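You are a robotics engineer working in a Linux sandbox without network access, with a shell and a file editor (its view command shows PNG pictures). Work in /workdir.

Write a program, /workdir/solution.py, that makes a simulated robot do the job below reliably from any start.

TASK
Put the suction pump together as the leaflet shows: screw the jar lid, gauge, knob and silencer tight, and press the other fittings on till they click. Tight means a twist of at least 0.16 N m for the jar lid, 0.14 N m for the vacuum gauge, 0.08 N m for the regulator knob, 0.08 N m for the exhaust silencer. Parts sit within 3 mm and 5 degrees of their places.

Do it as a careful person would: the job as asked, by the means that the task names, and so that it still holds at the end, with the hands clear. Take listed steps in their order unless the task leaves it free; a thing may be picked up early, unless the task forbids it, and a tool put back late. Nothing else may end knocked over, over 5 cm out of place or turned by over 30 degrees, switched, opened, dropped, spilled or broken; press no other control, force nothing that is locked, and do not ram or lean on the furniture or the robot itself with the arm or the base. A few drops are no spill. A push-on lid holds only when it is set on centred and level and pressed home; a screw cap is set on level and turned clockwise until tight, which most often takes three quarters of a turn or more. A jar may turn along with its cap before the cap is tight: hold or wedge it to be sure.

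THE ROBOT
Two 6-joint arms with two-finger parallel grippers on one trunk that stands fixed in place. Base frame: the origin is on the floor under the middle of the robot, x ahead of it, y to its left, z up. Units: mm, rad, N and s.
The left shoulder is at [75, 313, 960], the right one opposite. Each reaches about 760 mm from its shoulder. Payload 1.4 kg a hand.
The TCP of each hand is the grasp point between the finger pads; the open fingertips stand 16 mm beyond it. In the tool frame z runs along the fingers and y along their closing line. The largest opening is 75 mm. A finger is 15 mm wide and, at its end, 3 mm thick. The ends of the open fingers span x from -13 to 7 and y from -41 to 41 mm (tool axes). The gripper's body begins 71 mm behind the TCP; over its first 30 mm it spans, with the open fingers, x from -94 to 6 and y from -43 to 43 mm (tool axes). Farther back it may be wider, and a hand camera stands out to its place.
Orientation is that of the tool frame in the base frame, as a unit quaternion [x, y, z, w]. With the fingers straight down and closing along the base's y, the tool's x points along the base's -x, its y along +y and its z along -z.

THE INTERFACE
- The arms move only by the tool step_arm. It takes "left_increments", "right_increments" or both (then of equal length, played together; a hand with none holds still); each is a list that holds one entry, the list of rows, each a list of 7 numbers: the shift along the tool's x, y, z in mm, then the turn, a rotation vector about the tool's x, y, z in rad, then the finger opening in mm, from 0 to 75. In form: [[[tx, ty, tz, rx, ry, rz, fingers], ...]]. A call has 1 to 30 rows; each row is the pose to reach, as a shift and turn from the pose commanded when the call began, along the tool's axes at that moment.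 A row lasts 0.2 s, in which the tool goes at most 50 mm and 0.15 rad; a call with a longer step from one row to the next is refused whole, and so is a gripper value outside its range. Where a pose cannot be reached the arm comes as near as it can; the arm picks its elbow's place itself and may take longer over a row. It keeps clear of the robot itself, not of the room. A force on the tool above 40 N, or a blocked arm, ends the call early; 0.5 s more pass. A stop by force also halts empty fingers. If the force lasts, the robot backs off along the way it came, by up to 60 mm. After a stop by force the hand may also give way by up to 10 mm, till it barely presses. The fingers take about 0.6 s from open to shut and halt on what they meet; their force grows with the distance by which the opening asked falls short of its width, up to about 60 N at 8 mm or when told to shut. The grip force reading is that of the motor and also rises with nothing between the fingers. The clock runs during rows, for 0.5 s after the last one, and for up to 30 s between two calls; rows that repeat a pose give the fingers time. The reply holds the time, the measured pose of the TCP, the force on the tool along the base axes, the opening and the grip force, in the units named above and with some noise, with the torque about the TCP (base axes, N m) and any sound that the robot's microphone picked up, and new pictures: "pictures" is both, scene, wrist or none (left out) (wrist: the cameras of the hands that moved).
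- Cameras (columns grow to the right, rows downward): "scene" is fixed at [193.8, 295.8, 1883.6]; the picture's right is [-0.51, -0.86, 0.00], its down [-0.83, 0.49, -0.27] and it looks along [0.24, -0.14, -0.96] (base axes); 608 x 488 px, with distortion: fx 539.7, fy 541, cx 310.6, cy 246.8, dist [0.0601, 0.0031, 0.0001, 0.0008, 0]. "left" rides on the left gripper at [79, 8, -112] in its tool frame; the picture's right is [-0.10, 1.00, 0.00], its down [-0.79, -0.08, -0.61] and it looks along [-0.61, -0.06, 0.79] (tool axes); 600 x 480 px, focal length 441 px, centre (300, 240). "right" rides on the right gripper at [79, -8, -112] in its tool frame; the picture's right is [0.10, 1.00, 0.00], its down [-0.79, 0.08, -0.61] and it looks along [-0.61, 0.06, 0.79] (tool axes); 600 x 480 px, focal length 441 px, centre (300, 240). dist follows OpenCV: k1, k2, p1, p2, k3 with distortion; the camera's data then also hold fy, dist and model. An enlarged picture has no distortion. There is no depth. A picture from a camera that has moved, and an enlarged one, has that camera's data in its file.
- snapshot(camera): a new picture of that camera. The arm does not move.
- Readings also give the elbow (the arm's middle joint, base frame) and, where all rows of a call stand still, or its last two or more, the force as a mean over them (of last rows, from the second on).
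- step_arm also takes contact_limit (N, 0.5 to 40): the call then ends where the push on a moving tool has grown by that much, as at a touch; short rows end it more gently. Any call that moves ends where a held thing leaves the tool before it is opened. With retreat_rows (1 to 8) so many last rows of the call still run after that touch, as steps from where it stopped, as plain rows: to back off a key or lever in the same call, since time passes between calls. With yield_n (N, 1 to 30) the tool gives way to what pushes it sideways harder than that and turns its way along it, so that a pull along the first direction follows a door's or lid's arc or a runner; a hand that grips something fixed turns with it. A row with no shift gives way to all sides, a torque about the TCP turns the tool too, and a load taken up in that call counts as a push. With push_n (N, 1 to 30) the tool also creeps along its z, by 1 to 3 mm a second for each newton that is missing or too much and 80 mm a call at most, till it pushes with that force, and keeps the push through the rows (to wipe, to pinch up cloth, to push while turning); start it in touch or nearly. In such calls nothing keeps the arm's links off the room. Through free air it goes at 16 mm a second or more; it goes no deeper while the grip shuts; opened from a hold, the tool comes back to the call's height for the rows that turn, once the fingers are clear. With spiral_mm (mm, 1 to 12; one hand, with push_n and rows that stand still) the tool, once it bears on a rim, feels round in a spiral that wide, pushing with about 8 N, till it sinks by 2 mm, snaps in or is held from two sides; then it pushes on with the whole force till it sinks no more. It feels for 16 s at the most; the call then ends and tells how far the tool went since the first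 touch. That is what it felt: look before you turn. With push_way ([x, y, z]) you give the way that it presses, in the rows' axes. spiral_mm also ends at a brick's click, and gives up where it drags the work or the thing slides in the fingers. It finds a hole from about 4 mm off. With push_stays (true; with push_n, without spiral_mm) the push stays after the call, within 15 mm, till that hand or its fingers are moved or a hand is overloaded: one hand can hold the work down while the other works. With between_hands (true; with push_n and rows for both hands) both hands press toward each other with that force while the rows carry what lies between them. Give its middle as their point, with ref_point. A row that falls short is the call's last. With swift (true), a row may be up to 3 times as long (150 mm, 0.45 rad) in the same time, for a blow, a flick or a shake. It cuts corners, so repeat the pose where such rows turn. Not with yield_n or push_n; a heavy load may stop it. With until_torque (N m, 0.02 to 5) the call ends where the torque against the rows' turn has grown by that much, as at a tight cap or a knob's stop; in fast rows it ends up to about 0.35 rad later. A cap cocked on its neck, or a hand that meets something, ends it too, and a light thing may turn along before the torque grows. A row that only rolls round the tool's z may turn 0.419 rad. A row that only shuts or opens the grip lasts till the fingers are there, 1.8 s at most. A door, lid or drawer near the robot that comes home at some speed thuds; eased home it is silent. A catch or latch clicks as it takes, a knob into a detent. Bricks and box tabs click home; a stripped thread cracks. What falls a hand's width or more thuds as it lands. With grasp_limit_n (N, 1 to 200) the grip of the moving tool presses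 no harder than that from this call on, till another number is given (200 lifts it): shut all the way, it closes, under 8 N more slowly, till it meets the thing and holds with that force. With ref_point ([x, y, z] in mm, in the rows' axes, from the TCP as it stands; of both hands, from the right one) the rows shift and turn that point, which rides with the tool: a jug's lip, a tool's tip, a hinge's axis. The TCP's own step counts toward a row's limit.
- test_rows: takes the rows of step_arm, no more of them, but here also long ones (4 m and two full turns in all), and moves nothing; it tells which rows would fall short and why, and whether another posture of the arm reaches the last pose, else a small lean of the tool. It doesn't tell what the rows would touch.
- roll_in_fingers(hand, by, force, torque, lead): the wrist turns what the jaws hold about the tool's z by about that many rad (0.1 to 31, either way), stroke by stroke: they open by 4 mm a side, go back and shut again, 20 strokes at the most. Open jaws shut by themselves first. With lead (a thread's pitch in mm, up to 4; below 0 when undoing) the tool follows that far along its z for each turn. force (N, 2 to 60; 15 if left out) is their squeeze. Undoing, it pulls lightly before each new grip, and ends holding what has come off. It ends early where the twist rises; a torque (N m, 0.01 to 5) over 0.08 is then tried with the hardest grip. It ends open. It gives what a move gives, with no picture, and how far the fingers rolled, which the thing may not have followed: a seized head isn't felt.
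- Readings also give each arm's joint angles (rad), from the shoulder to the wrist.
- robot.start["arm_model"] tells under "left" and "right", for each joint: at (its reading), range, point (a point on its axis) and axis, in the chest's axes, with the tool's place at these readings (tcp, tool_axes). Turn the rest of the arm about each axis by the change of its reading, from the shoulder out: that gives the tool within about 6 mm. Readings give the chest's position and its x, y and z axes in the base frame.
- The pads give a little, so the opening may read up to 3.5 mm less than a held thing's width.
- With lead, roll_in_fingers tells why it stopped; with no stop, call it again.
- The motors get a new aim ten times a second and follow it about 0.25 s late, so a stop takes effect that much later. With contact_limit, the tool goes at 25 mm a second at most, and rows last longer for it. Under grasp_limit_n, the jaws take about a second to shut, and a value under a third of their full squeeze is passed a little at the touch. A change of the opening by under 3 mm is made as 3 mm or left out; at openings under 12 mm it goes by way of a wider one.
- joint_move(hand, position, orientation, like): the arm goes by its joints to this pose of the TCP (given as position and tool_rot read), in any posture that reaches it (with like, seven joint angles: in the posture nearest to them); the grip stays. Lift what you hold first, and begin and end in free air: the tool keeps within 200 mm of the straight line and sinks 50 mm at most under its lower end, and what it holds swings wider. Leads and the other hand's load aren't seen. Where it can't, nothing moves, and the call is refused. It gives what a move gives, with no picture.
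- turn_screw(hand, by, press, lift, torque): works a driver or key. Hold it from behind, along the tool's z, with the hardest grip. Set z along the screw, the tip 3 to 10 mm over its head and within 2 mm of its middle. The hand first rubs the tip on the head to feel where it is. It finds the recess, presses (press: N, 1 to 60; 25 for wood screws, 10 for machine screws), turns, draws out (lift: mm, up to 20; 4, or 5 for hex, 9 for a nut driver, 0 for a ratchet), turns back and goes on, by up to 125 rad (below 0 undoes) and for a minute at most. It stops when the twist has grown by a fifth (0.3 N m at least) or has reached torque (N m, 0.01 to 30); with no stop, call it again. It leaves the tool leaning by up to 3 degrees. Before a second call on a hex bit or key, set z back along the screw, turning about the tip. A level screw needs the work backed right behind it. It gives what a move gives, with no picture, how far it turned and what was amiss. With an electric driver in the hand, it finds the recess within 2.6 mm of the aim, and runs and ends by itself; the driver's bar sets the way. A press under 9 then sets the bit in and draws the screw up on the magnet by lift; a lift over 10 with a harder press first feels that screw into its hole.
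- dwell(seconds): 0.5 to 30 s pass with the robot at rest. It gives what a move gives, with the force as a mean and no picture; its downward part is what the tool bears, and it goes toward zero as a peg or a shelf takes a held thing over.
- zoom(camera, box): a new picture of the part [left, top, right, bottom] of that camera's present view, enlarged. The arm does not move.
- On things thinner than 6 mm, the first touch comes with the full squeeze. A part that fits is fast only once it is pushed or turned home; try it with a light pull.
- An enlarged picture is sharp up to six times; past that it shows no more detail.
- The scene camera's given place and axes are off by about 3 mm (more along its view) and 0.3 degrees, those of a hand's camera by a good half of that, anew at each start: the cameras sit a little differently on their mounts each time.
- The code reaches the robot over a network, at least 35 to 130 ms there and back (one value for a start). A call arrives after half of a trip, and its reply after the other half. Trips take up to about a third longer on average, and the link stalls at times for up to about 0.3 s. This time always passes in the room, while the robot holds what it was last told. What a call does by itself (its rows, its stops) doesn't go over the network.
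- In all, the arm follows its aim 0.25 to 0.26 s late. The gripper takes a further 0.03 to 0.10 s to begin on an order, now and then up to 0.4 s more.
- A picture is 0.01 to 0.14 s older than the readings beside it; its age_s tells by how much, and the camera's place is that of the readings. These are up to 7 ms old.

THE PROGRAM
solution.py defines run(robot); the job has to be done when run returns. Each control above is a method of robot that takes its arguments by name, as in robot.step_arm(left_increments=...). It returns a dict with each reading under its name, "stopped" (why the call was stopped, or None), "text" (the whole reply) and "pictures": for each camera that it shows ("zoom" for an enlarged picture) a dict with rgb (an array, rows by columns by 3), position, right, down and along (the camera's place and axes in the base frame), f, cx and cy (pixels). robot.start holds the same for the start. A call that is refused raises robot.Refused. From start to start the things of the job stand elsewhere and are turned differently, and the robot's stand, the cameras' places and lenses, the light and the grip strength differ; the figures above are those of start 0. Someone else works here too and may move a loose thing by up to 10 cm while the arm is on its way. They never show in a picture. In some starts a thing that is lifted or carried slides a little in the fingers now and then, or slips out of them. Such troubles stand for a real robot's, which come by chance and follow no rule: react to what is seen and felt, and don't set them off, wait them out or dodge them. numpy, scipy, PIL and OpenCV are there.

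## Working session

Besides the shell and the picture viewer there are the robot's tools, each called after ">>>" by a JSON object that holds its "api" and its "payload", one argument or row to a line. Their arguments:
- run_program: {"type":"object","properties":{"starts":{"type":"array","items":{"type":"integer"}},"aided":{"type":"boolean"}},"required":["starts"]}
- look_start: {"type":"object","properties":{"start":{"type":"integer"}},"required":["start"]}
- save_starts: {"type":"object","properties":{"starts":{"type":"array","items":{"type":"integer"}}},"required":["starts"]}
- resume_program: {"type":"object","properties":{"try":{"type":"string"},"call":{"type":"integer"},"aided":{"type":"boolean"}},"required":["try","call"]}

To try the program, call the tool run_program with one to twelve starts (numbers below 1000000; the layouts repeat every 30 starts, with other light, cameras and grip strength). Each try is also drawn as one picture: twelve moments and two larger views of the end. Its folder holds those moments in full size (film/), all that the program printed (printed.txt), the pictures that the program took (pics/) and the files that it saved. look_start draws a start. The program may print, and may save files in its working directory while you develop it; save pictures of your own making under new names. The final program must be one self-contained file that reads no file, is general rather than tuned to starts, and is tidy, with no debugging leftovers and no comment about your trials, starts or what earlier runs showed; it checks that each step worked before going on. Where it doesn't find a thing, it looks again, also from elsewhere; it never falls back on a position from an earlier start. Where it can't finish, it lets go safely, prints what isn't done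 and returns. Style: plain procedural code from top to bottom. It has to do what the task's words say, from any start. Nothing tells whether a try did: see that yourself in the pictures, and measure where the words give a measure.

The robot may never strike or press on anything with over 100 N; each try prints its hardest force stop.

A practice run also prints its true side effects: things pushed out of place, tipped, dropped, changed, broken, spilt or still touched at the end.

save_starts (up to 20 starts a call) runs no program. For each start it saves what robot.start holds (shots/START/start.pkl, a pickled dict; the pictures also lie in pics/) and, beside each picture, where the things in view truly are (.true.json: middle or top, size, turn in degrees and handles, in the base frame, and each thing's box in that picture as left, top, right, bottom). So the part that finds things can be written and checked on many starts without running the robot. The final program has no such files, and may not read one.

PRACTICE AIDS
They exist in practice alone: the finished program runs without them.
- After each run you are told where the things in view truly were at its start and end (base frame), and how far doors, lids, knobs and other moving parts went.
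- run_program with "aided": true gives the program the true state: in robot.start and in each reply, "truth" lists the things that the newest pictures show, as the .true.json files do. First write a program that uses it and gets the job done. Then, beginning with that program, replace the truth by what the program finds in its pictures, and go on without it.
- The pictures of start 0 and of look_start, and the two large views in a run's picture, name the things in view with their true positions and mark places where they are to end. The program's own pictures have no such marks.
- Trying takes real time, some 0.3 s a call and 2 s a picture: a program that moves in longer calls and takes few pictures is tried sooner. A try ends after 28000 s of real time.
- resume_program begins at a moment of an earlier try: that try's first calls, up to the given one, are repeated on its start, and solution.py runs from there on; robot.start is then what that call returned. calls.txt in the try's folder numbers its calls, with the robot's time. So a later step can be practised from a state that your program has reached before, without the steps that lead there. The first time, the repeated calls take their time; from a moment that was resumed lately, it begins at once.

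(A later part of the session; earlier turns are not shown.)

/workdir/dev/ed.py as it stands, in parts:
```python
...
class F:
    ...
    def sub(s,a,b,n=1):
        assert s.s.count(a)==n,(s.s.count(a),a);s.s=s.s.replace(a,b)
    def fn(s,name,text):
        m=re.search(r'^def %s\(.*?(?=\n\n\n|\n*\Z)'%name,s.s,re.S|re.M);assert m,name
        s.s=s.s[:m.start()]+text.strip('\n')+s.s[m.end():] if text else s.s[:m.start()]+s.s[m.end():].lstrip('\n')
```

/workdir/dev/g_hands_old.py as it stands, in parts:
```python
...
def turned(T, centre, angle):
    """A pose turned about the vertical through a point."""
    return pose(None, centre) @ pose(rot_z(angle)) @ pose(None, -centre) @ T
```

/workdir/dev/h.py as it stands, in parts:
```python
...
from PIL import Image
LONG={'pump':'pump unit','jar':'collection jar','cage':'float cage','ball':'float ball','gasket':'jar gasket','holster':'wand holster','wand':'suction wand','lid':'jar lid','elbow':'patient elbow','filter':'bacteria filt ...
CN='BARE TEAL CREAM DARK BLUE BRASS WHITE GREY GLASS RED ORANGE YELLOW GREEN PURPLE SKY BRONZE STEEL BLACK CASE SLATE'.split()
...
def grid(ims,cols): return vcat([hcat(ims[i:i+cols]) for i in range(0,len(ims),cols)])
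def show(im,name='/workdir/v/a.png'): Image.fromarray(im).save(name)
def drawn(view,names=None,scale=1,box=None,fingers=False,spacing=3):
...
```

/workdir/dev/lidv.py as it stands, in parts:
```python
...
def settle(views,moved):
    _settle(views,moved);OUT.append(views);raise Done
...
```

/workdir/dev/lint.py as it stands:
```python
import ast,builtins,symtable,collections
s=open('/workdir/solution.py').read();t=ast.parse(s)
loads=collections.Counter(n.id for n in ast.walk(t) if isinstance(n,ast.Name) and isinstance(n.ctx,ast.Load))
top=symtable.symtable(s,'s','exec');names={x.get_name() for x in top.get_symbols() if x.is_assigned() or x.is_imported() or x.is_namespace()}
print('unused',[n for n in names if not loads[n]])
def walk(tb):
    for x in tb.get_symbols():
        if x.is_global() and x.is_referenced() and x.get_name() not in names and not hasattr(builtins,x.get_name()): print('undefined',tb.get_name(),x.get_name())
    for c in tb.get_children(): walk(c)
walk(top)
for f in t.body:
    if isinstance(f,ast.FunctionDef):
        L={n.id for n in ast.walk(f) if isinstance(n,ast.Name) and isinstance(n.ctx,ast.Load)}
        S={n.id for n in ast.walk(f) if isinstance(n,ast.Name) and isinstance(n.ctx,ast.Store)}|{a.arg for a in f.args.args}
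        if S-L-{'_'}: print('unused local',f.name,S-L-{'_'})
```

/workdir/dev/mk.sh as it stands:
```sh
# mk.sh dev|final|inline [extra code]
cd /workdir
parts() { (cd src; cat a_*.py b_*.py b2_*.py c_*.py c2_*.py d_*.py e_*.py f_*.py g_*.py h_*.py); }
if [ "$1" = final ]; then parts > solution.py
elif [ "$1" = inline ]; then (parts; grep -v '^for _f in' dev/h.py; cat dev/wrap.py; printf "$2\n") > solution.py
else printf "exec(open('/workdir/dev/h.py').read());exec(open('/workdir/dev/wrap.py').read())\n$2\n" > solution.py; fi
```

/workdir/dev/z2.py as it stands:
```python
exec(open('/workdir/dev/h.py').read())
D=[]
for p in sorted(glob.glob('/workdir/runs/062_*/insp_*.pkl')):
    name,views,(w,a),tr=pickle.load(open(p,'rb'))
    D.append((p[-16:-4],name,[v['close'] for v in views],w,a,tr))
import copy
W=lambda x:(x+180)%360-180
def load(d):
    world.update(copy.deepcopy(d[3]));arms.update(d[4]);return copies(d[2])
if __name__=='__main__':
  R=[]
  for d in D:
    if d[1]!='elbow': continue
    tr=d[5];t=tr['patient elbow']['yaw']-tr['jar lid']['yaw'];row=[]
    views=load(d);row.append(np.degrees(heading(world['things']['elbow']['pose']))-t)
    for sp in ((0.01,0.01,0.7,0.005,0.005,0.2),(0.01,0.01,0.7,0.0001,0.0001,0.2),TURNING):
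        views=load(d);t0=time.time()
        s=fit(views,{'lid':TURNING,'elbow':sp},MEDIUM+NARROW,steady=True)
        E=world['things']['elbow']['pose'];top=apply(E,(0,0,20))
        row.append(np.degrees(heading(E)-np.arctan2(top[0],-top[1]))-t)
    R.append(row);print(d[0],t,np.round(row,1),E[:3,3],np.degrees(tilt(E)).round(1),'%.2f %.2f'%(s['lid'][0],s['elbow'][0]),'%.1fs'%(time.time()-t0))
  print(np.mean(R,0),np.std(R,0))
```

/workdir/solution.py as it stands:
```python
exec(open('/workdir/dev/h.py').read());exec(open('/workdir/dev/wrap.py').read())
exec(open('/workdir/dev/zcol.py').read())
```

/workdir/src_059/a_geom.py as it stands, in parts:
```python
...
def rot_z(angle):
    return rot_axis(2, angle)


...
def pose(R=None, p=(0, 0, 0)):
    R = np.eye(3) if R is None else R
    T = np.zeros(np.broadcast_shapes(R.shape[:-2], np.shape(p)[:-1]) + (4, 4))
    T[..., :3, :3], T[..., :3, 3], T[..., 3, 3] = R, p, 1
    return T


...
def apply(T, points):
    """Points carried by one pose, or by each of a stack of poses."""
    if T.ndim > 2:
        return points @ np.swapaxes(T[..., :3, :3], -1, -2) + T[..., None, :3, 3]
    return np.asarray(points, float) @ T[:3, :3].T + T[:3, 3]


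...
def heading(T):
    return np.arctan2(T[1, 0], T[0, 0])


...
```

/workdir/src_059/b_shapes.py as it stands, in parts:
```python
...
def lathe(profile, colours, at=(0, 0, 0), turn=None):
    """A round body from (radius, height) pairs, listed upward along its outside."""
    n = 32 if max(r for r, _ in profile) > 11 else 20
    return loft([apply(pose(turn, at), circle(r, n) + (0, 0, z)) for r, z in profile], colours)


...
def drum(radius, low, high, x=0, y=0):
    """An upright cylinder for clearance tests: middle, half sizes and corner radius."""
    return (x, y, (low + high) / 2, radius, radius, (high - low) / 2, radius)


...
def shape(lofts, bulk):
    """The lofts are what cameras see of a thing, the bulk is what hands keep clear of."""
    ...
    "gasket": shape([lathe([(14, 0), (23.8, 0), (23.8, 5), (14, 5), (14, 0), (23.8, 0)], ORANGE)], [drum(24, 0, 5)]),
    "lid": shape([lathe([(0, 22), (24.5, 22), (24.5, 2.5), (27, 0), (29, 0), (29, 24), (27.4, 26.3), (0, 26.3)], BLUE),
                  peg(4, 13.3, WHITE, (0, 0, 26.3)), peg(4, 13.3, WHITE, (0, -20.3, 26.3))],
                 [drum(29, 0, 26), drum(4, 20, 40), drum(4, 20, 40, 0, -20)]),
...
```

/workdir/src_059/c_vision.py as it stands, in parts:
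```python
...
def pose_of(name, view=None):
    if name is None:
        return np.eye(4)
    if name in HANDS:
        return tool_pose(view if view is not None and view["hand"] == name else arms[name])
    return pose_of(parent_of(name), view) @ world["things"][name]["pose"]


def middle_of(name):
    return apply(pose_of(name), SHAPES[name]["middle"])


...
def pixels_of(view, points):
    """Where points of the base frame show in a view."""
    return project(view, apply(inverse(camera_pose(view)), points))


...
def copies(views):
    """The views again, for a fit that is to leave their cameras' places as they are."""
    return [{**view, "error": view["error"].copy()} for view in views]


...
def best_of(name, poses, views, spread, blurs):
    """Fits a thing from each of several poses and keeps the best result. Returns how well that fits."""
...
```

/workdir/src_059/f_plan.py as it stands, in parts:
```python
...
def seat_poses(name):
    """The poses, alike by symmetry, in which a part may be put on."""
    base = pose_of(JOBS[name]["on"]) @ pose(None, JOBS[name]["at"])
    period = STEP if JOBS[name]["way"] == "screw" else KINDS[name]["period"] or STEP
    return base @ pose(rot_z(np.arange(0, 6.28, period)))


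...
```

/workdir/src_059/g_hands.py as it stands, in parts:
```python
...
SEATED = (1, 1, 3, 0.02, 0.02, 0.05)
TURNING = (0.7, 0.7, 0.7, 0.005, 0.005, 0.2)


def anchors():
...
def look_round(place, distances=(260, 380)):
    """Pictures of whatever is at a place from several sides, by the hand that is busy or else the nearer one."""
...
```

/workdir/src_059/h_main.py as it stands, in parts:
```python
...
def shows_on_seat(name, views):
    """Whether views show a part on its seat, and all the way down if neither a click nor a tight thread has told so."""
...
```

```bash
cd /workdir && export OMP_NUM_THREADS=1 OPENBLAS_NUM_THREADS=1 && cat src/b2_colours.py && cat > dev/z6.py <<'EOF'
__name__='x';exec(open('/workdir/dev/z2.py').read())
ims=[]
for d in D:
    if d[1]=='lid' and d[0][:3] in sys.argv[1:]:
        views=load(d);fit(views,{'lid':TURNING},MEDIUM+NARROW,steady=True)
        for v in views:
            u=pixels_of(v,apply(pose_of('lid'),(0,-10,33)))
            ims+=[drawn(v,['lid'],1.3,(*u,120),spacing=4)]
show(grid(ims,4))
EOF
python dev/z6.py 338 325 330
```

```text
# For each colour class, in logarithms: red over green, blue over green and brightness, then the spreads of these.
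COLOURS = np.array([
    (-0.005, 0.000, 4.45, 0.008, 0.007, 0.28),  # bare
    (-0.310, 0.040, 4.15, 0.050, 0.012, 0.30),  # teal
    (0.030, -0.052, 4.50, 0.015, 0.014, 0.35),  # cream
    (-0.020, 0.030, 3.45, 0.025, 0.025, 0.30),  # dark
    (-0.390, 0.420, 3.85, 0.125, 0.075, 0.40),  # blue
    (0.240, -0.750, 4.05, 0.040, 0.170, 0.40),  # brass
    (0.023, 0.006, 4.65, 0.010, 0.008, 0.38),  # white
    (-0.055, 0.050, 4.00, 0.025, 0.011, 0.28),  # grey
    (-0.070, 0.058, 4.38, 0.035, 0.011, 0.17),  # glass
    (0.920, -0.080, 3.90, 0.160, 0.040, 0.30),  # red
    (0.570, -0.510, 4.10, 0.080, 0.080, 0.28),  # orange
    (0.170, -0.850, 4.13, 0.050, 0.220, 0.40),  # yellow
    (-0.570, -0.360, 3.80, 0.110, 0.075, 0.36),  # green
    (0.130, 0.400, 4.05, 0.065, 0.060, 0.28),  # purple
    (-0.180, 0.110, 4.42, 0.030, 0.018, 0.32),  # sky
    (0.300, -0.700, 4.00, 0.060, 0.170, 0.35),  # bronze
    (-0.020, 0.020, 4.30, 0.050, 0.030, 0.50),  # steel
    (-0.010, 0.010, 3.40, 0.025, 0.020, 0.27),  # black
    (-0.120, 0.025, 3.65, 0.080, 0.022, 0.35),  # case
    (-0.050, 0.046, 3.55, 0.060, 0.016, 0.35),  # slate
])
```

View /workdir/v/a.png

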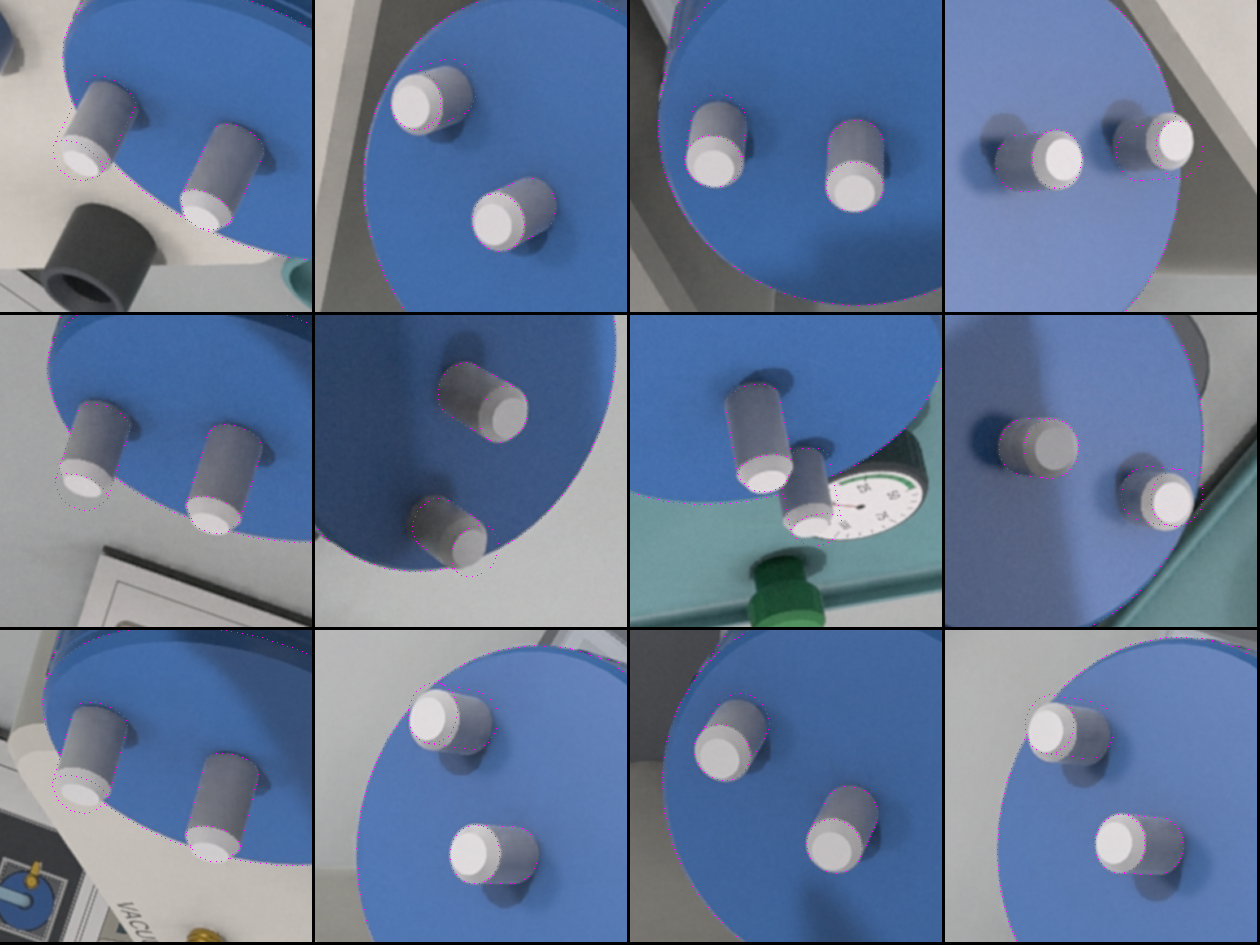

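```bash
cd /workdir && export OMP_NUM_THREADS=1 OPENBLAS_NUM_THREADS=1 && cat > dev/z7.py <<'EOF'
__name__='x';exec(open('/workdir/dev/z2.py').read())
def build(h1,h2,off,top,side):
    pg=lambda y,h:lathe([(0,0),(4,0),(4,h-1.8),(2.7,h),(0,h)],[side,side,WHITE,WHITE],(0,y,top))
    SHAPES['lid']=shape([lathe([(0, 22), (24.5, 22), (24.5, 2.5), (27, 0), (29, 0), (29, 24), (27.2, top), (0, top)], BLUE),pg(0,h1),pg(-off,h2)],[drum(29,0,26)])
OLD=[pickle.load(open(p,'rb'))[:4] for p in sorted(glob.glob('/tmp/lid_*.pkl'))]
for p in sorted(glob.glob('/workdir/runs/062_*/insp_*.pkl')):
    name,views,(w,a),tr=pickle.load(open(p,'rb'))
    if name=='lid': OLD.append((w,a,views,tr))
h=lambda n:W(np.degrees(heading(pose_of(n))-heading(pose_of('pump')))-tr[LONG[n]]['yaw']+tr['pump unit']['yaw'])
for P in ((13.3,13.3,20.3,26.3,WHITE),(13.7,11.7,20,26.2,WHITE),(13.7,11.7,20,26.2,STEEL),(13.7,11.7,20,26.2,GREY),(14,12,20,26,STEEL),(14,12,20.3,26,STEEL),(14,11,20,26,STEEL),(14,13,20,26,STEEL)):
    build(*P);E=[];S=[];F=[]
    for d in D:
        if d[1]!='lid': continue
        tr=d[5];views=load(d)
        S.append(fit(views,{'lid':TURNING},MEDIUM+NARROW,steady=True)['lid'][0]);E.append(h('lid'))
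    for w,a,views,tr in OLD:
        world.update(copy.deepcopy(w));arms.update(a);name='lid'
        best_of(name, pose_of(name) @ pose(rot_z(np.array([-0.15, 0, 0.15])-np.radians(h('lid'))+.05)), views, TURNING, NARROW * 4);F.append(h('lid'))
    print(P,'%.3f'%np.mean(S),np.round(E,1),np.std(E).round(2),'plain %.2f max %.1f'%(np.std(F),np.abs(F).max()),flush=True)
EOF
timeout 570 python dev/z7.py
```

```text
(13.3, 13.3, 20.3, 26.3, 6) 0.501 [ 0.3 -3.3  0.   2.   0.2  0.4 -0.6  0.9 -0.2  1.5  0.7  0.6  0.9 -3.6] 1.54 plain 1.09 max 4.0
(13.7, 11.7, 20, 26.2, 6) 0.522 [-0.5 -0.1 -0.3 -0.1  0.2  0.1 -0.9  0.6 -0.5  0.5  0.8  1.   0.  -0.8] 0.55 plain 0.61 max 1.3
(13.7, 11.7, 20, 26.2, 16) 0.554 [-0.5 -0.  -0.3 -0.1  0.3  0.1 -0.9  0.6 -0.4  0.6  0.7  1.   0.  -0.7] 0.54 plain 0.60 max 1.3
(13.7, 11.7, 20, 26.2, 7) 0.536 [-0.5 -0.1 -0.3 -0.1  0.3  0.1 -0.9  0.6 -0.4  0.6  0.7  1.   0.  -0.7] 0.55 plain 0.59 max 1.4
(14, 12, 20, 26, 16) 0.540 [-0.5 -0.1 -0.2 -0.1  0.3  0.2 -0.9  0.6 -0.4  0.6  0.8  1.   0.1 -0.7] 0.55 plain 0.58 max 1.2
(14, 12, 20.3, 26, 16) 0.520 [ 0.6  0.2 -0.2  0.1  0.2  0.4 -0.7  0.7 -0.4  0.9  0.7  0.9  0.3 -0.6] 0.52 plain 0.57 max 1.2
(14, 11, 20, 26, 16) 0.536 [ 0.1  0.9 -0.2  0.4  0.9  0.3 -0.6  0.6 -0.3  0.8  0.7  0.8  0.2  0.3] 0.46 plain 0.55 max 1.5
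(14, 13, 20, 26, 16) 0.516 [ 0.3 -1.4 -0.2  0.1  0.4  0.3 -0.8  0.8 -0.2  0.8  0.7  0.9  0.2 -1.8] 0.8 plain 0.88 max 2.3
```

```bash
cd /workdir && export OMP_NUM_THREADS=1 OPENBLAS_NUM_THREADS=1 && cat dev/ed.py && python - <<'EOF'
exec(open('/workdir/dev/ed.py').read())
with F('b_') as f:
    f.sub("(27.4, 26.3), (0, 26.3)], BLUE),","(27.2, 26.2), (0, 26.2)], BLUE),")
    f.sub("peg(4, 13.3, WHITE, (0, 0, 26.3)), peg(4, 13.3, WHITE, (0, -20.3, 26.3))","peg(4, 13.7, WHITE, (0, 0, 26.2)), peg(4, 11.7, WHITE, (0, -20, 26.2))")
EOF
diff -r src src_059; sed -n 1,90p src/f_plan.py
```

```text
"""tiny edit helper: with F('d') as f: f.sub(a,b); f.fn('name',text)"""
import glob,re
class F:
    def __init__(s,k): s.p=glob.glob(f'/workdir/src/{k}_*.py')[0] if '/' not in k else k;s.s=open(s.p).read()
    def __enter__(s): return s
    def __exit__(s,t,*a):
        if t is None: open(s.p,'w').write(s.s)
    def sub(s,a,b,n=1):
        assert s.s.count(a)==n,(s.s.count(a),a);s.s=s.s.replace(a,b)
    def fn(s,name,text):
        m=re.search(r'^def %s\(.*?(?=\n\n\n|\n*\Z)'%name,s.s,re.S|re.M);assert m,name
        s.s=s.s[:m.start()]+text.strip('\n')+s.s[m.end():] if text else s.s[:m.start()]+s.s[m.end():].lstrip('\n')

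# ---------------------------------------------------------------- how each part is held and where it goes

ANY, SQUARE, ACROSS = tuple(range(24)), (0, 6, 12, 18), (0, 12)
STEP = np.pi / 12
SHALLOWER = 3
# The ways of changing the grasp on a part, best first, with how often it passes from hand to hand.
CHANGES = {"hand over": 1, "set down": 0, "hand over twice": 2, "hand over thrice": 3}
LEANS = np.radians((-150, -130, -110, -90, -70, -50, -33, -22, -11, 0,
                    10, 20, 30, 40, 48, 55, 63, 75, 90, 110, 130, 150, 180))


def hold(at, width, sides=ANY, cost=0.0, slack=26):
    """A place for the pads by which a part can be fitted, with the azimuths (in steps) that suit it."""
    return {"frame": pose(None, at), "width": width, "sides": list(sides), "cost": cost, "final": True, "slack": slack}


def spare(at, width, sides=ANY, cost=0.0, roll=0):
    """A hold that is only good for moving a part; the fingers' closing line may be rolled by some degrees."""
    return {**hold(at, width, sides, cost), "frame": pose(rot_x(np.radians(roll)), at), "final": False}


def job(way, on, at, entry, rest, holds, squeeze=30, stands=True):
    """How a part is fitted, on what and where, and how far above that it first touches and comes to rest."""
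    return {"way": way, "on": on, "at": np.array(at, float), "entry": entry, "rest": rest, "holds": holds,
            "squeeze": squeeze, "stands": stands}


JOBS = {
    "pump": job("tow", None, (0, 0, 0), 0, 0,
                [spare(np.add(at, 11 * UP), width, cost=4.5 - width / 4.5) for at, width in
                 ((HANDLE_SOCKETS[0], 18.4), (HANDLE_SOCKETS[1], 18.4), (FILTER_PORT, 21.4), (GAUGE_STUD, 12.2))]
                + [spare(np.add(HOLSTER_SOCKET, 18 * UP), 31.6)], 200),
    "jar": job("set", "pump", POCKET, 35, 0,
               [hold((0, 0, 70), 56, SQUARE), hold((0, 0, 95), 48, cost=1), spare((0, 0, 18), 56, SQUARE)], 25),
    "cage": job("set", "jar", (0, 0, 64), 36, 0,
                [hold((0, 0, 48), 24, slack=12),
                 spare((0, 0, 10), 24), spare((0, 0, 22), 24), spare((0, 0, 36), 48)], 20),
    "ball": job("lay", "cage", (0, 0, 49), 1, 3, [hold((0, 0, 13), 14)], 15),
    "gasket": job("lay", "cage", (0, 0, 38), 10, 7, [hold((0, 0, 5.5), 47)], 5),
    "lid": job("screw", "jar", (0, 0, 89.6), 17.5, 4,
               [hold((0, 0, 15), 58), hold((0, 0, 22), 58, cost=1), spare((0, 0, 6), 58)]),
    "silencer": job("screw", "pump", SILENCER_STUD, 11.5, 4,
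                    [hold((0, 0, 30), 25), hold((0, 0, 21), 25, cost=0.5), hold((0, 0, 37), 25, cost=1.5),
                     spare((0, 0, 4), 22), spare((0, 0, 20), 40, ACROSS, 1.5, roll=90)]),
    "knob": job("screw", "pump", KNOB_STUD, 11.5, 8,
                [hold((0, 0, 21), 28), hold((0, 0, 26), 28, cost=1.5), spare((0, 0, 3), 19.4), spare((0, 0, 16), 28)]),
    "gauge": job("screw", "pump", GAUGE_STUD, 11.5, 3,
                 [hold((0, 0, 22), 43.6), hold((0, 0, 27), 43.6, cost=1.5),
                  spare((0, 0, 2), 22.8), spare((0, 0, 17), 43.6)]),
    "elbow": job("press", "lid", (0, -20.3, 26.3), 13.5, 8,
                 [hold((0, 0, 17), 14, (5, 6, 7, 17, 18, 19)), hold((0, 0, 23), 14, (5, 6, 7, 17, 18, 19), 1),
                  hold((0, -6.5, 19), 27, ACROSS, 1), spare((0, 0, 2), 14),
                  spare((0, 0, 13), 26, ACROSS, 1, roll=90), spare((0, -16, 19), 8.5, cost=1, roll=90)]),
    "filter": job("press", "pump", FILTER_PORT, 12.2, 8,
                  [hold((0, 0, 42.5), 10.8), hold((0, 0, 22), 44, cost=0.3), spare((0, 0, 3), 11.8)], stands=False),
    "holster": job("set", "pump", HOLSTER_SOCKET, 24.7, 0,
                   [hold((0, 0, 72), 23.6), hold((0, 0, 82), 23.6, cost=0.5),
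                    spare((0, 0, 14), 23.6), spare((0, 0, 36), 23.6)]),
    "pipe": job("press", "pump", (-46.3, 0, DECK + 32), 14, 8,
                [hold((27, 0, 41.3), 11.8, ACROSS), spare((-24, 0, 41.3), 11.8, ACROSS), spare((-41.5, 0, 10), 15.4),
                 spare((41.5, 0, 10), 18)]
                + [spare((x, 0, 41.3), 11.8, ACROSS, 0.5, roll=90) for x in (-24, 24)]),
    "wand": job("set", "holster", (0, 0, 4), 81, 7,
                [hold((0, 0, 109), 14.8), spare((0, 0, 80), 14.8), spare((0, 0, 45), 6.6, cost=1.5)], stands=False),
    "handle": job("press", "pump", (45.15, 59.9, DECK), 15.1, 9,
                  [hold((0, 0, 57), 17.4, ACROSS)] + [spare((x, 0, z), 15.8) for x in (-42, 42) for z in (23, 38)]
                  + [spare((x, 0, 58), 14, ACROSS, 0.5, roll=90) for x in (-23, 23)]
                  + [spare((0, 0, 57), 17.4, ACROSS, 4, roll) for roll in (-15, 15)], stands=False),
}


def seat_poses(name):
    """The poses, alike by symmetry, in which a part may be put on."""
    base = pose_of(JOBS[name]["on"]) @ pose(None, JOBS[name]["at"])
    period = STEP if JOBS[name]["way"] == "screw" else KINDS[name]["period"] or STEP
    return base @ pose(rot_z(np.arange(0, 6.28, period)))


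def grasps_of(name):
    """Tool poses in a part's frame, by hold, lean and azimuth."""
    R = rot_z(STEP * np.arange(24)) @ rot_y(-LEANS)[:, None] @ DOWN
    return np.array([place["frame"] @ pose(R, -R @ PAD) for place in JOBS[name]["holds"]])


def grasp_on(name):
    """The tool's pose in the frame of the part that it holds."""
    return inverse(world["things"][name]["pose"])

Traceback (most recent call last):
  File "<stdin>", line 2, in <module>
  File "<string>", line 4, in __init__
IndexError: list index out of range
```

```bash
cd /workdir && export OMP_NUM_THREADS=1 OPENBLAS_NUM_THREADS=1 && python - <<'EOF'
exec(open('/workdir/dev/ed.py').read())
with F('b') as f:
    f.sub("(27.4, 26.3), (0, 26.3)], BLUE),","(27.2, 26.2), (0, 26.2)], BLUE),")
    f.sub("peg(4, 13.3, WHITE, (0, 0, 26.3)), peg(4, 13.3, WHITE, (0, -20.3, 26.3))","peg(4, 13.7, WHITE, (0, 0, 26.2)), peg(4, 11.7, WHITE, (0, -20, 26.2))")
with F('f') as f: f.sub('(0, -20.3, 26.3), 13.5, 8','(0, -20, 26.2), 13, 8')
EOF
cat > dev/z8.py <<'EOF'
exec(open('/workdir/dev/h.py').read());import copy
R=[];W=lambda x:(x+180)%360-180
for p in sorted(glob.glob('/workdir/runs/062_*/insp_*.pkl')):
    name,views,(w,a),tr=pickle.load(open(p,'rb'));world.update(copy.deepcopy(w));arms.update(a)
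    if name=='lid':
        best_of(name, seat_poses(name), views, TURNING, NARROW)
        best_of(name, pose_of(name) @ pose(rot_z(np.array([-0.15, 0, 0.15]))), views, TURNING, NARROW * 4)
        L=pose(rot_z(heading(world["things"][name]["pose"])), JOBS[name]["at"]);continue
    t=tr['patient elbow']['yaw']-tr['jar lid']['yaw'];put('lid',L,'jar')
    best_of(name, seat_poses(name), views, TURNING, MEDIUM);row=[np.degrees(heading(world['things'][name]['pose']))-t];th=copy.deepcopy(world['things'])
    for vs in (views,[v['close'] for v in views]):
      for sp in ((.7,.7,.7,.03,.03,.2),(.01,.01,.7,.005,.005,.2)):
        world['things']=copy.deepcopy(th)
        if sp[0]<.1: world['things'][name]['pose']=pose(rot_z(heading(th[name]['pose'])),JOBS[name]['at'])
        fit(copies(vs),{'lid':TURNING,'elbow':sp},MEDIUM+NARROW,steady=True)
        E=world['things']['elbow']['pose'];top=apply(E,(0,0,8));row.append(np.degrees(heading(E)-np.arctan2(top[0],-top[1]))-t)
    R.append(row);print(p[-16:-4],np.round(row,1))
print(np.mean(R,0),np.std(R,0))
EOF
python dev/z8.py
```

```text
322/insp_260 [-0.4 -1.4 -1.5 -0.9 -1. ]
325/insp_263 [ 1.8  1.   0.9 -0.4 -0.4]
326/insp_359 [-0.1  0.1  0.1 -0.4 -0.3]
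330/insp_340 [ 0.3 -1.2 -1.5 -1.5 -1.3]
331/insp_304 [-0.5 -1.6 -1.3 -1.3 -1.2]
332/insp_283 [-1.4 -0.5 -0.6 -0.5 -0.5]
333/insp_416 [-0.5 -0.9 -1.  -0.9 -0.9]
333/insp_441 [2.4 0.4 0.5 0.5 0.5]
334/insp_269 [-0.5  0.4 -0.2  0.1  0.2]
335/insp_279 [-0.4  1.3  1.4  0.9  0.9]
336/insp_381 [-0.3 -0.5 -0.2 -0.1 -0. ]
337/insp_286 [-0.7 -1.3 -1.2 -1.3 -1.4]
338/insp_256 [-0.8 -1.1 -0.9 -1.  -0.4]
[-0.09 -0.4  -0.43 -0.53 -0.44] [1.01 0.92 0.91 0.7  0.68]
```

```bash
cd /workdir && export OMP_NUM_THREADS=1 OPENBLAS_NUM_THREADS=1 && python - <<'EOF'
exec(open('/workdir/dev/ed.py').read())
with F('g') as f: f.sub("TURNING = (0.7, 0.7, 0.7, 0.005, 0.005, 0.2)\n","TURNING = (0.7, 0.7, 0.7, 0.005, 0.005, 0.2)\nON_PEG = (0.01, 0.01, 0.7, 0.005, 0.005, 0.2)\n")
with F('h') as f: f.fn('inspect','''
def square_up(name):
    """Notes a part as sitting right on its seat, turned as it was seen."""
    put(name, pose(rot_z(heading(world["things"][name]["pose"])), JOBS[name]["at"]), JOBS[name]["on"])


def inspect(name):
    """Pictures of a part on its seat from several sides; of the lid and the elbow they also tell how it is turned."""
    views = look_round(middle_of(name), (200, 320))
    settle(views, None)
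    if name == "lid":
        best_of(name, seat_poses(name), views, TURNING, NARROW)
        best_of(name, pose_of(name) @ pose(rot_z(np.array([-0.15, 0, 0.15]))), views, TURNING, NARROW * 4)
        square_up(name)
    if name == "elbow":
        best_of(name, seat_poses(name), views, TURNING, MEDIUM)
        square_up(name)
        fit(copies(views), {"lid": TURNING, name: ON_PEG}, MEDIUM + NARROW, steady=True)
        square_up(name)
        square_up("lid")
    return views
''')
EOF
cat > dev/z9.py <<'EOF'
exec(open('/workdir/dev/h.py').read());import copy
R=[];settle=lambda *a:0;look_round=lambda *a:views
for p in sorted(glob.glob('/workdir/runs/062_*/insp_*.pkl')):
    name,views,(w,a),tr=pickle.load(open(p,'rb'));world.update(copy.deepcopy(w));arms.update(a)
    if name=='lid': inspect(name);L=world['things']['lid']['pose'];continue
    put('lid',L,'jar');inspect(name)
    R.append(np.degrees(heading(world['things'][name]['pose']))-tr['patient elbow']['yaw']+tr['jar lid']['yaw']);assert shows_on_seat(name,views)
print(np.round(R,1),np.mean(R,0),np.std(R,0))
EOF
python dev/z9.py
```

```text
[-1.2  1.1  0.1 -1.  -1.1 -0.8 -0.9  0.9 -0.1  1.  -0.2 -1.  -0.8] -0.31122095734962085 0.8271676241513503
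```

```bash
cd /workdir && bash dev/mk.sh final; python dev/lint.py; awk 'length>120' solution.py; rm -rf __pycache__; cp -r src src_063; cp solution.py final_063.py; diff final_061.py solution.py | head -60
```

```text
unused ['run']
313,314c313,314
<     "lid": shape([lathe([(0, 22), (24.5, 22), (24.5, 2.5), (27, 0), (29, 0), (29, 24), (27.4, 26.3), (0, 26.3)], BLUE),
<                   peg(4, 13.3, WHITE, (0, 0, 26.3)), peg(4, 13.3, WHITE, (0, -20.3, 26.3))],
---
>     "lid": shape([lathe([(0, 22), (24.5, 22), (24.5, 2.5), (27, 0), (29, 0), (29, 24), (27.2, 26.2), (0, 26.2)], BLUE),
>                   peg(4, 13.7, WHITE, (0, 0, 26.2)), peg(4, 11.7, WHITE, (0, -20, 26.2))],
1642c1642
<     "elbow": job("press", "lid", (0, -20.3, 26.3), 13.5, 8,
---
>     "elbow": job("press", "lid", (0, -20, 26.2), 13, 8,
2000a2001
> ON_PEG = (0.01, 0.01, 0.7, 0.005, 0.005, 0.2)
2566a2568,2572
> def square_up(name):
>     """Notes a part as sitting right on its seat, turned as it was seen."""
>     put(name, pose(rot_z(heading(world["things"][name]["pose"])), JOBS[name]["at"]), JOBS[name]["on"])
> 
> 
2573a2580
>         square_up(name)
2576,2577c2583,2586
<     if name in ("lid", "elbow"):
<         put(name, pose(rot_z(heading(world["things"][name]["pose"])), JOBS[name]["at"]), JOBS[name]["on"])
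---
>         square_up(name)
>         fit(copies(views), {"lid": TURNING, name: ON_PEG}, MEDIUM + NARROW, steady=True)
>         square_up(name)
>         square_up("lid")
```

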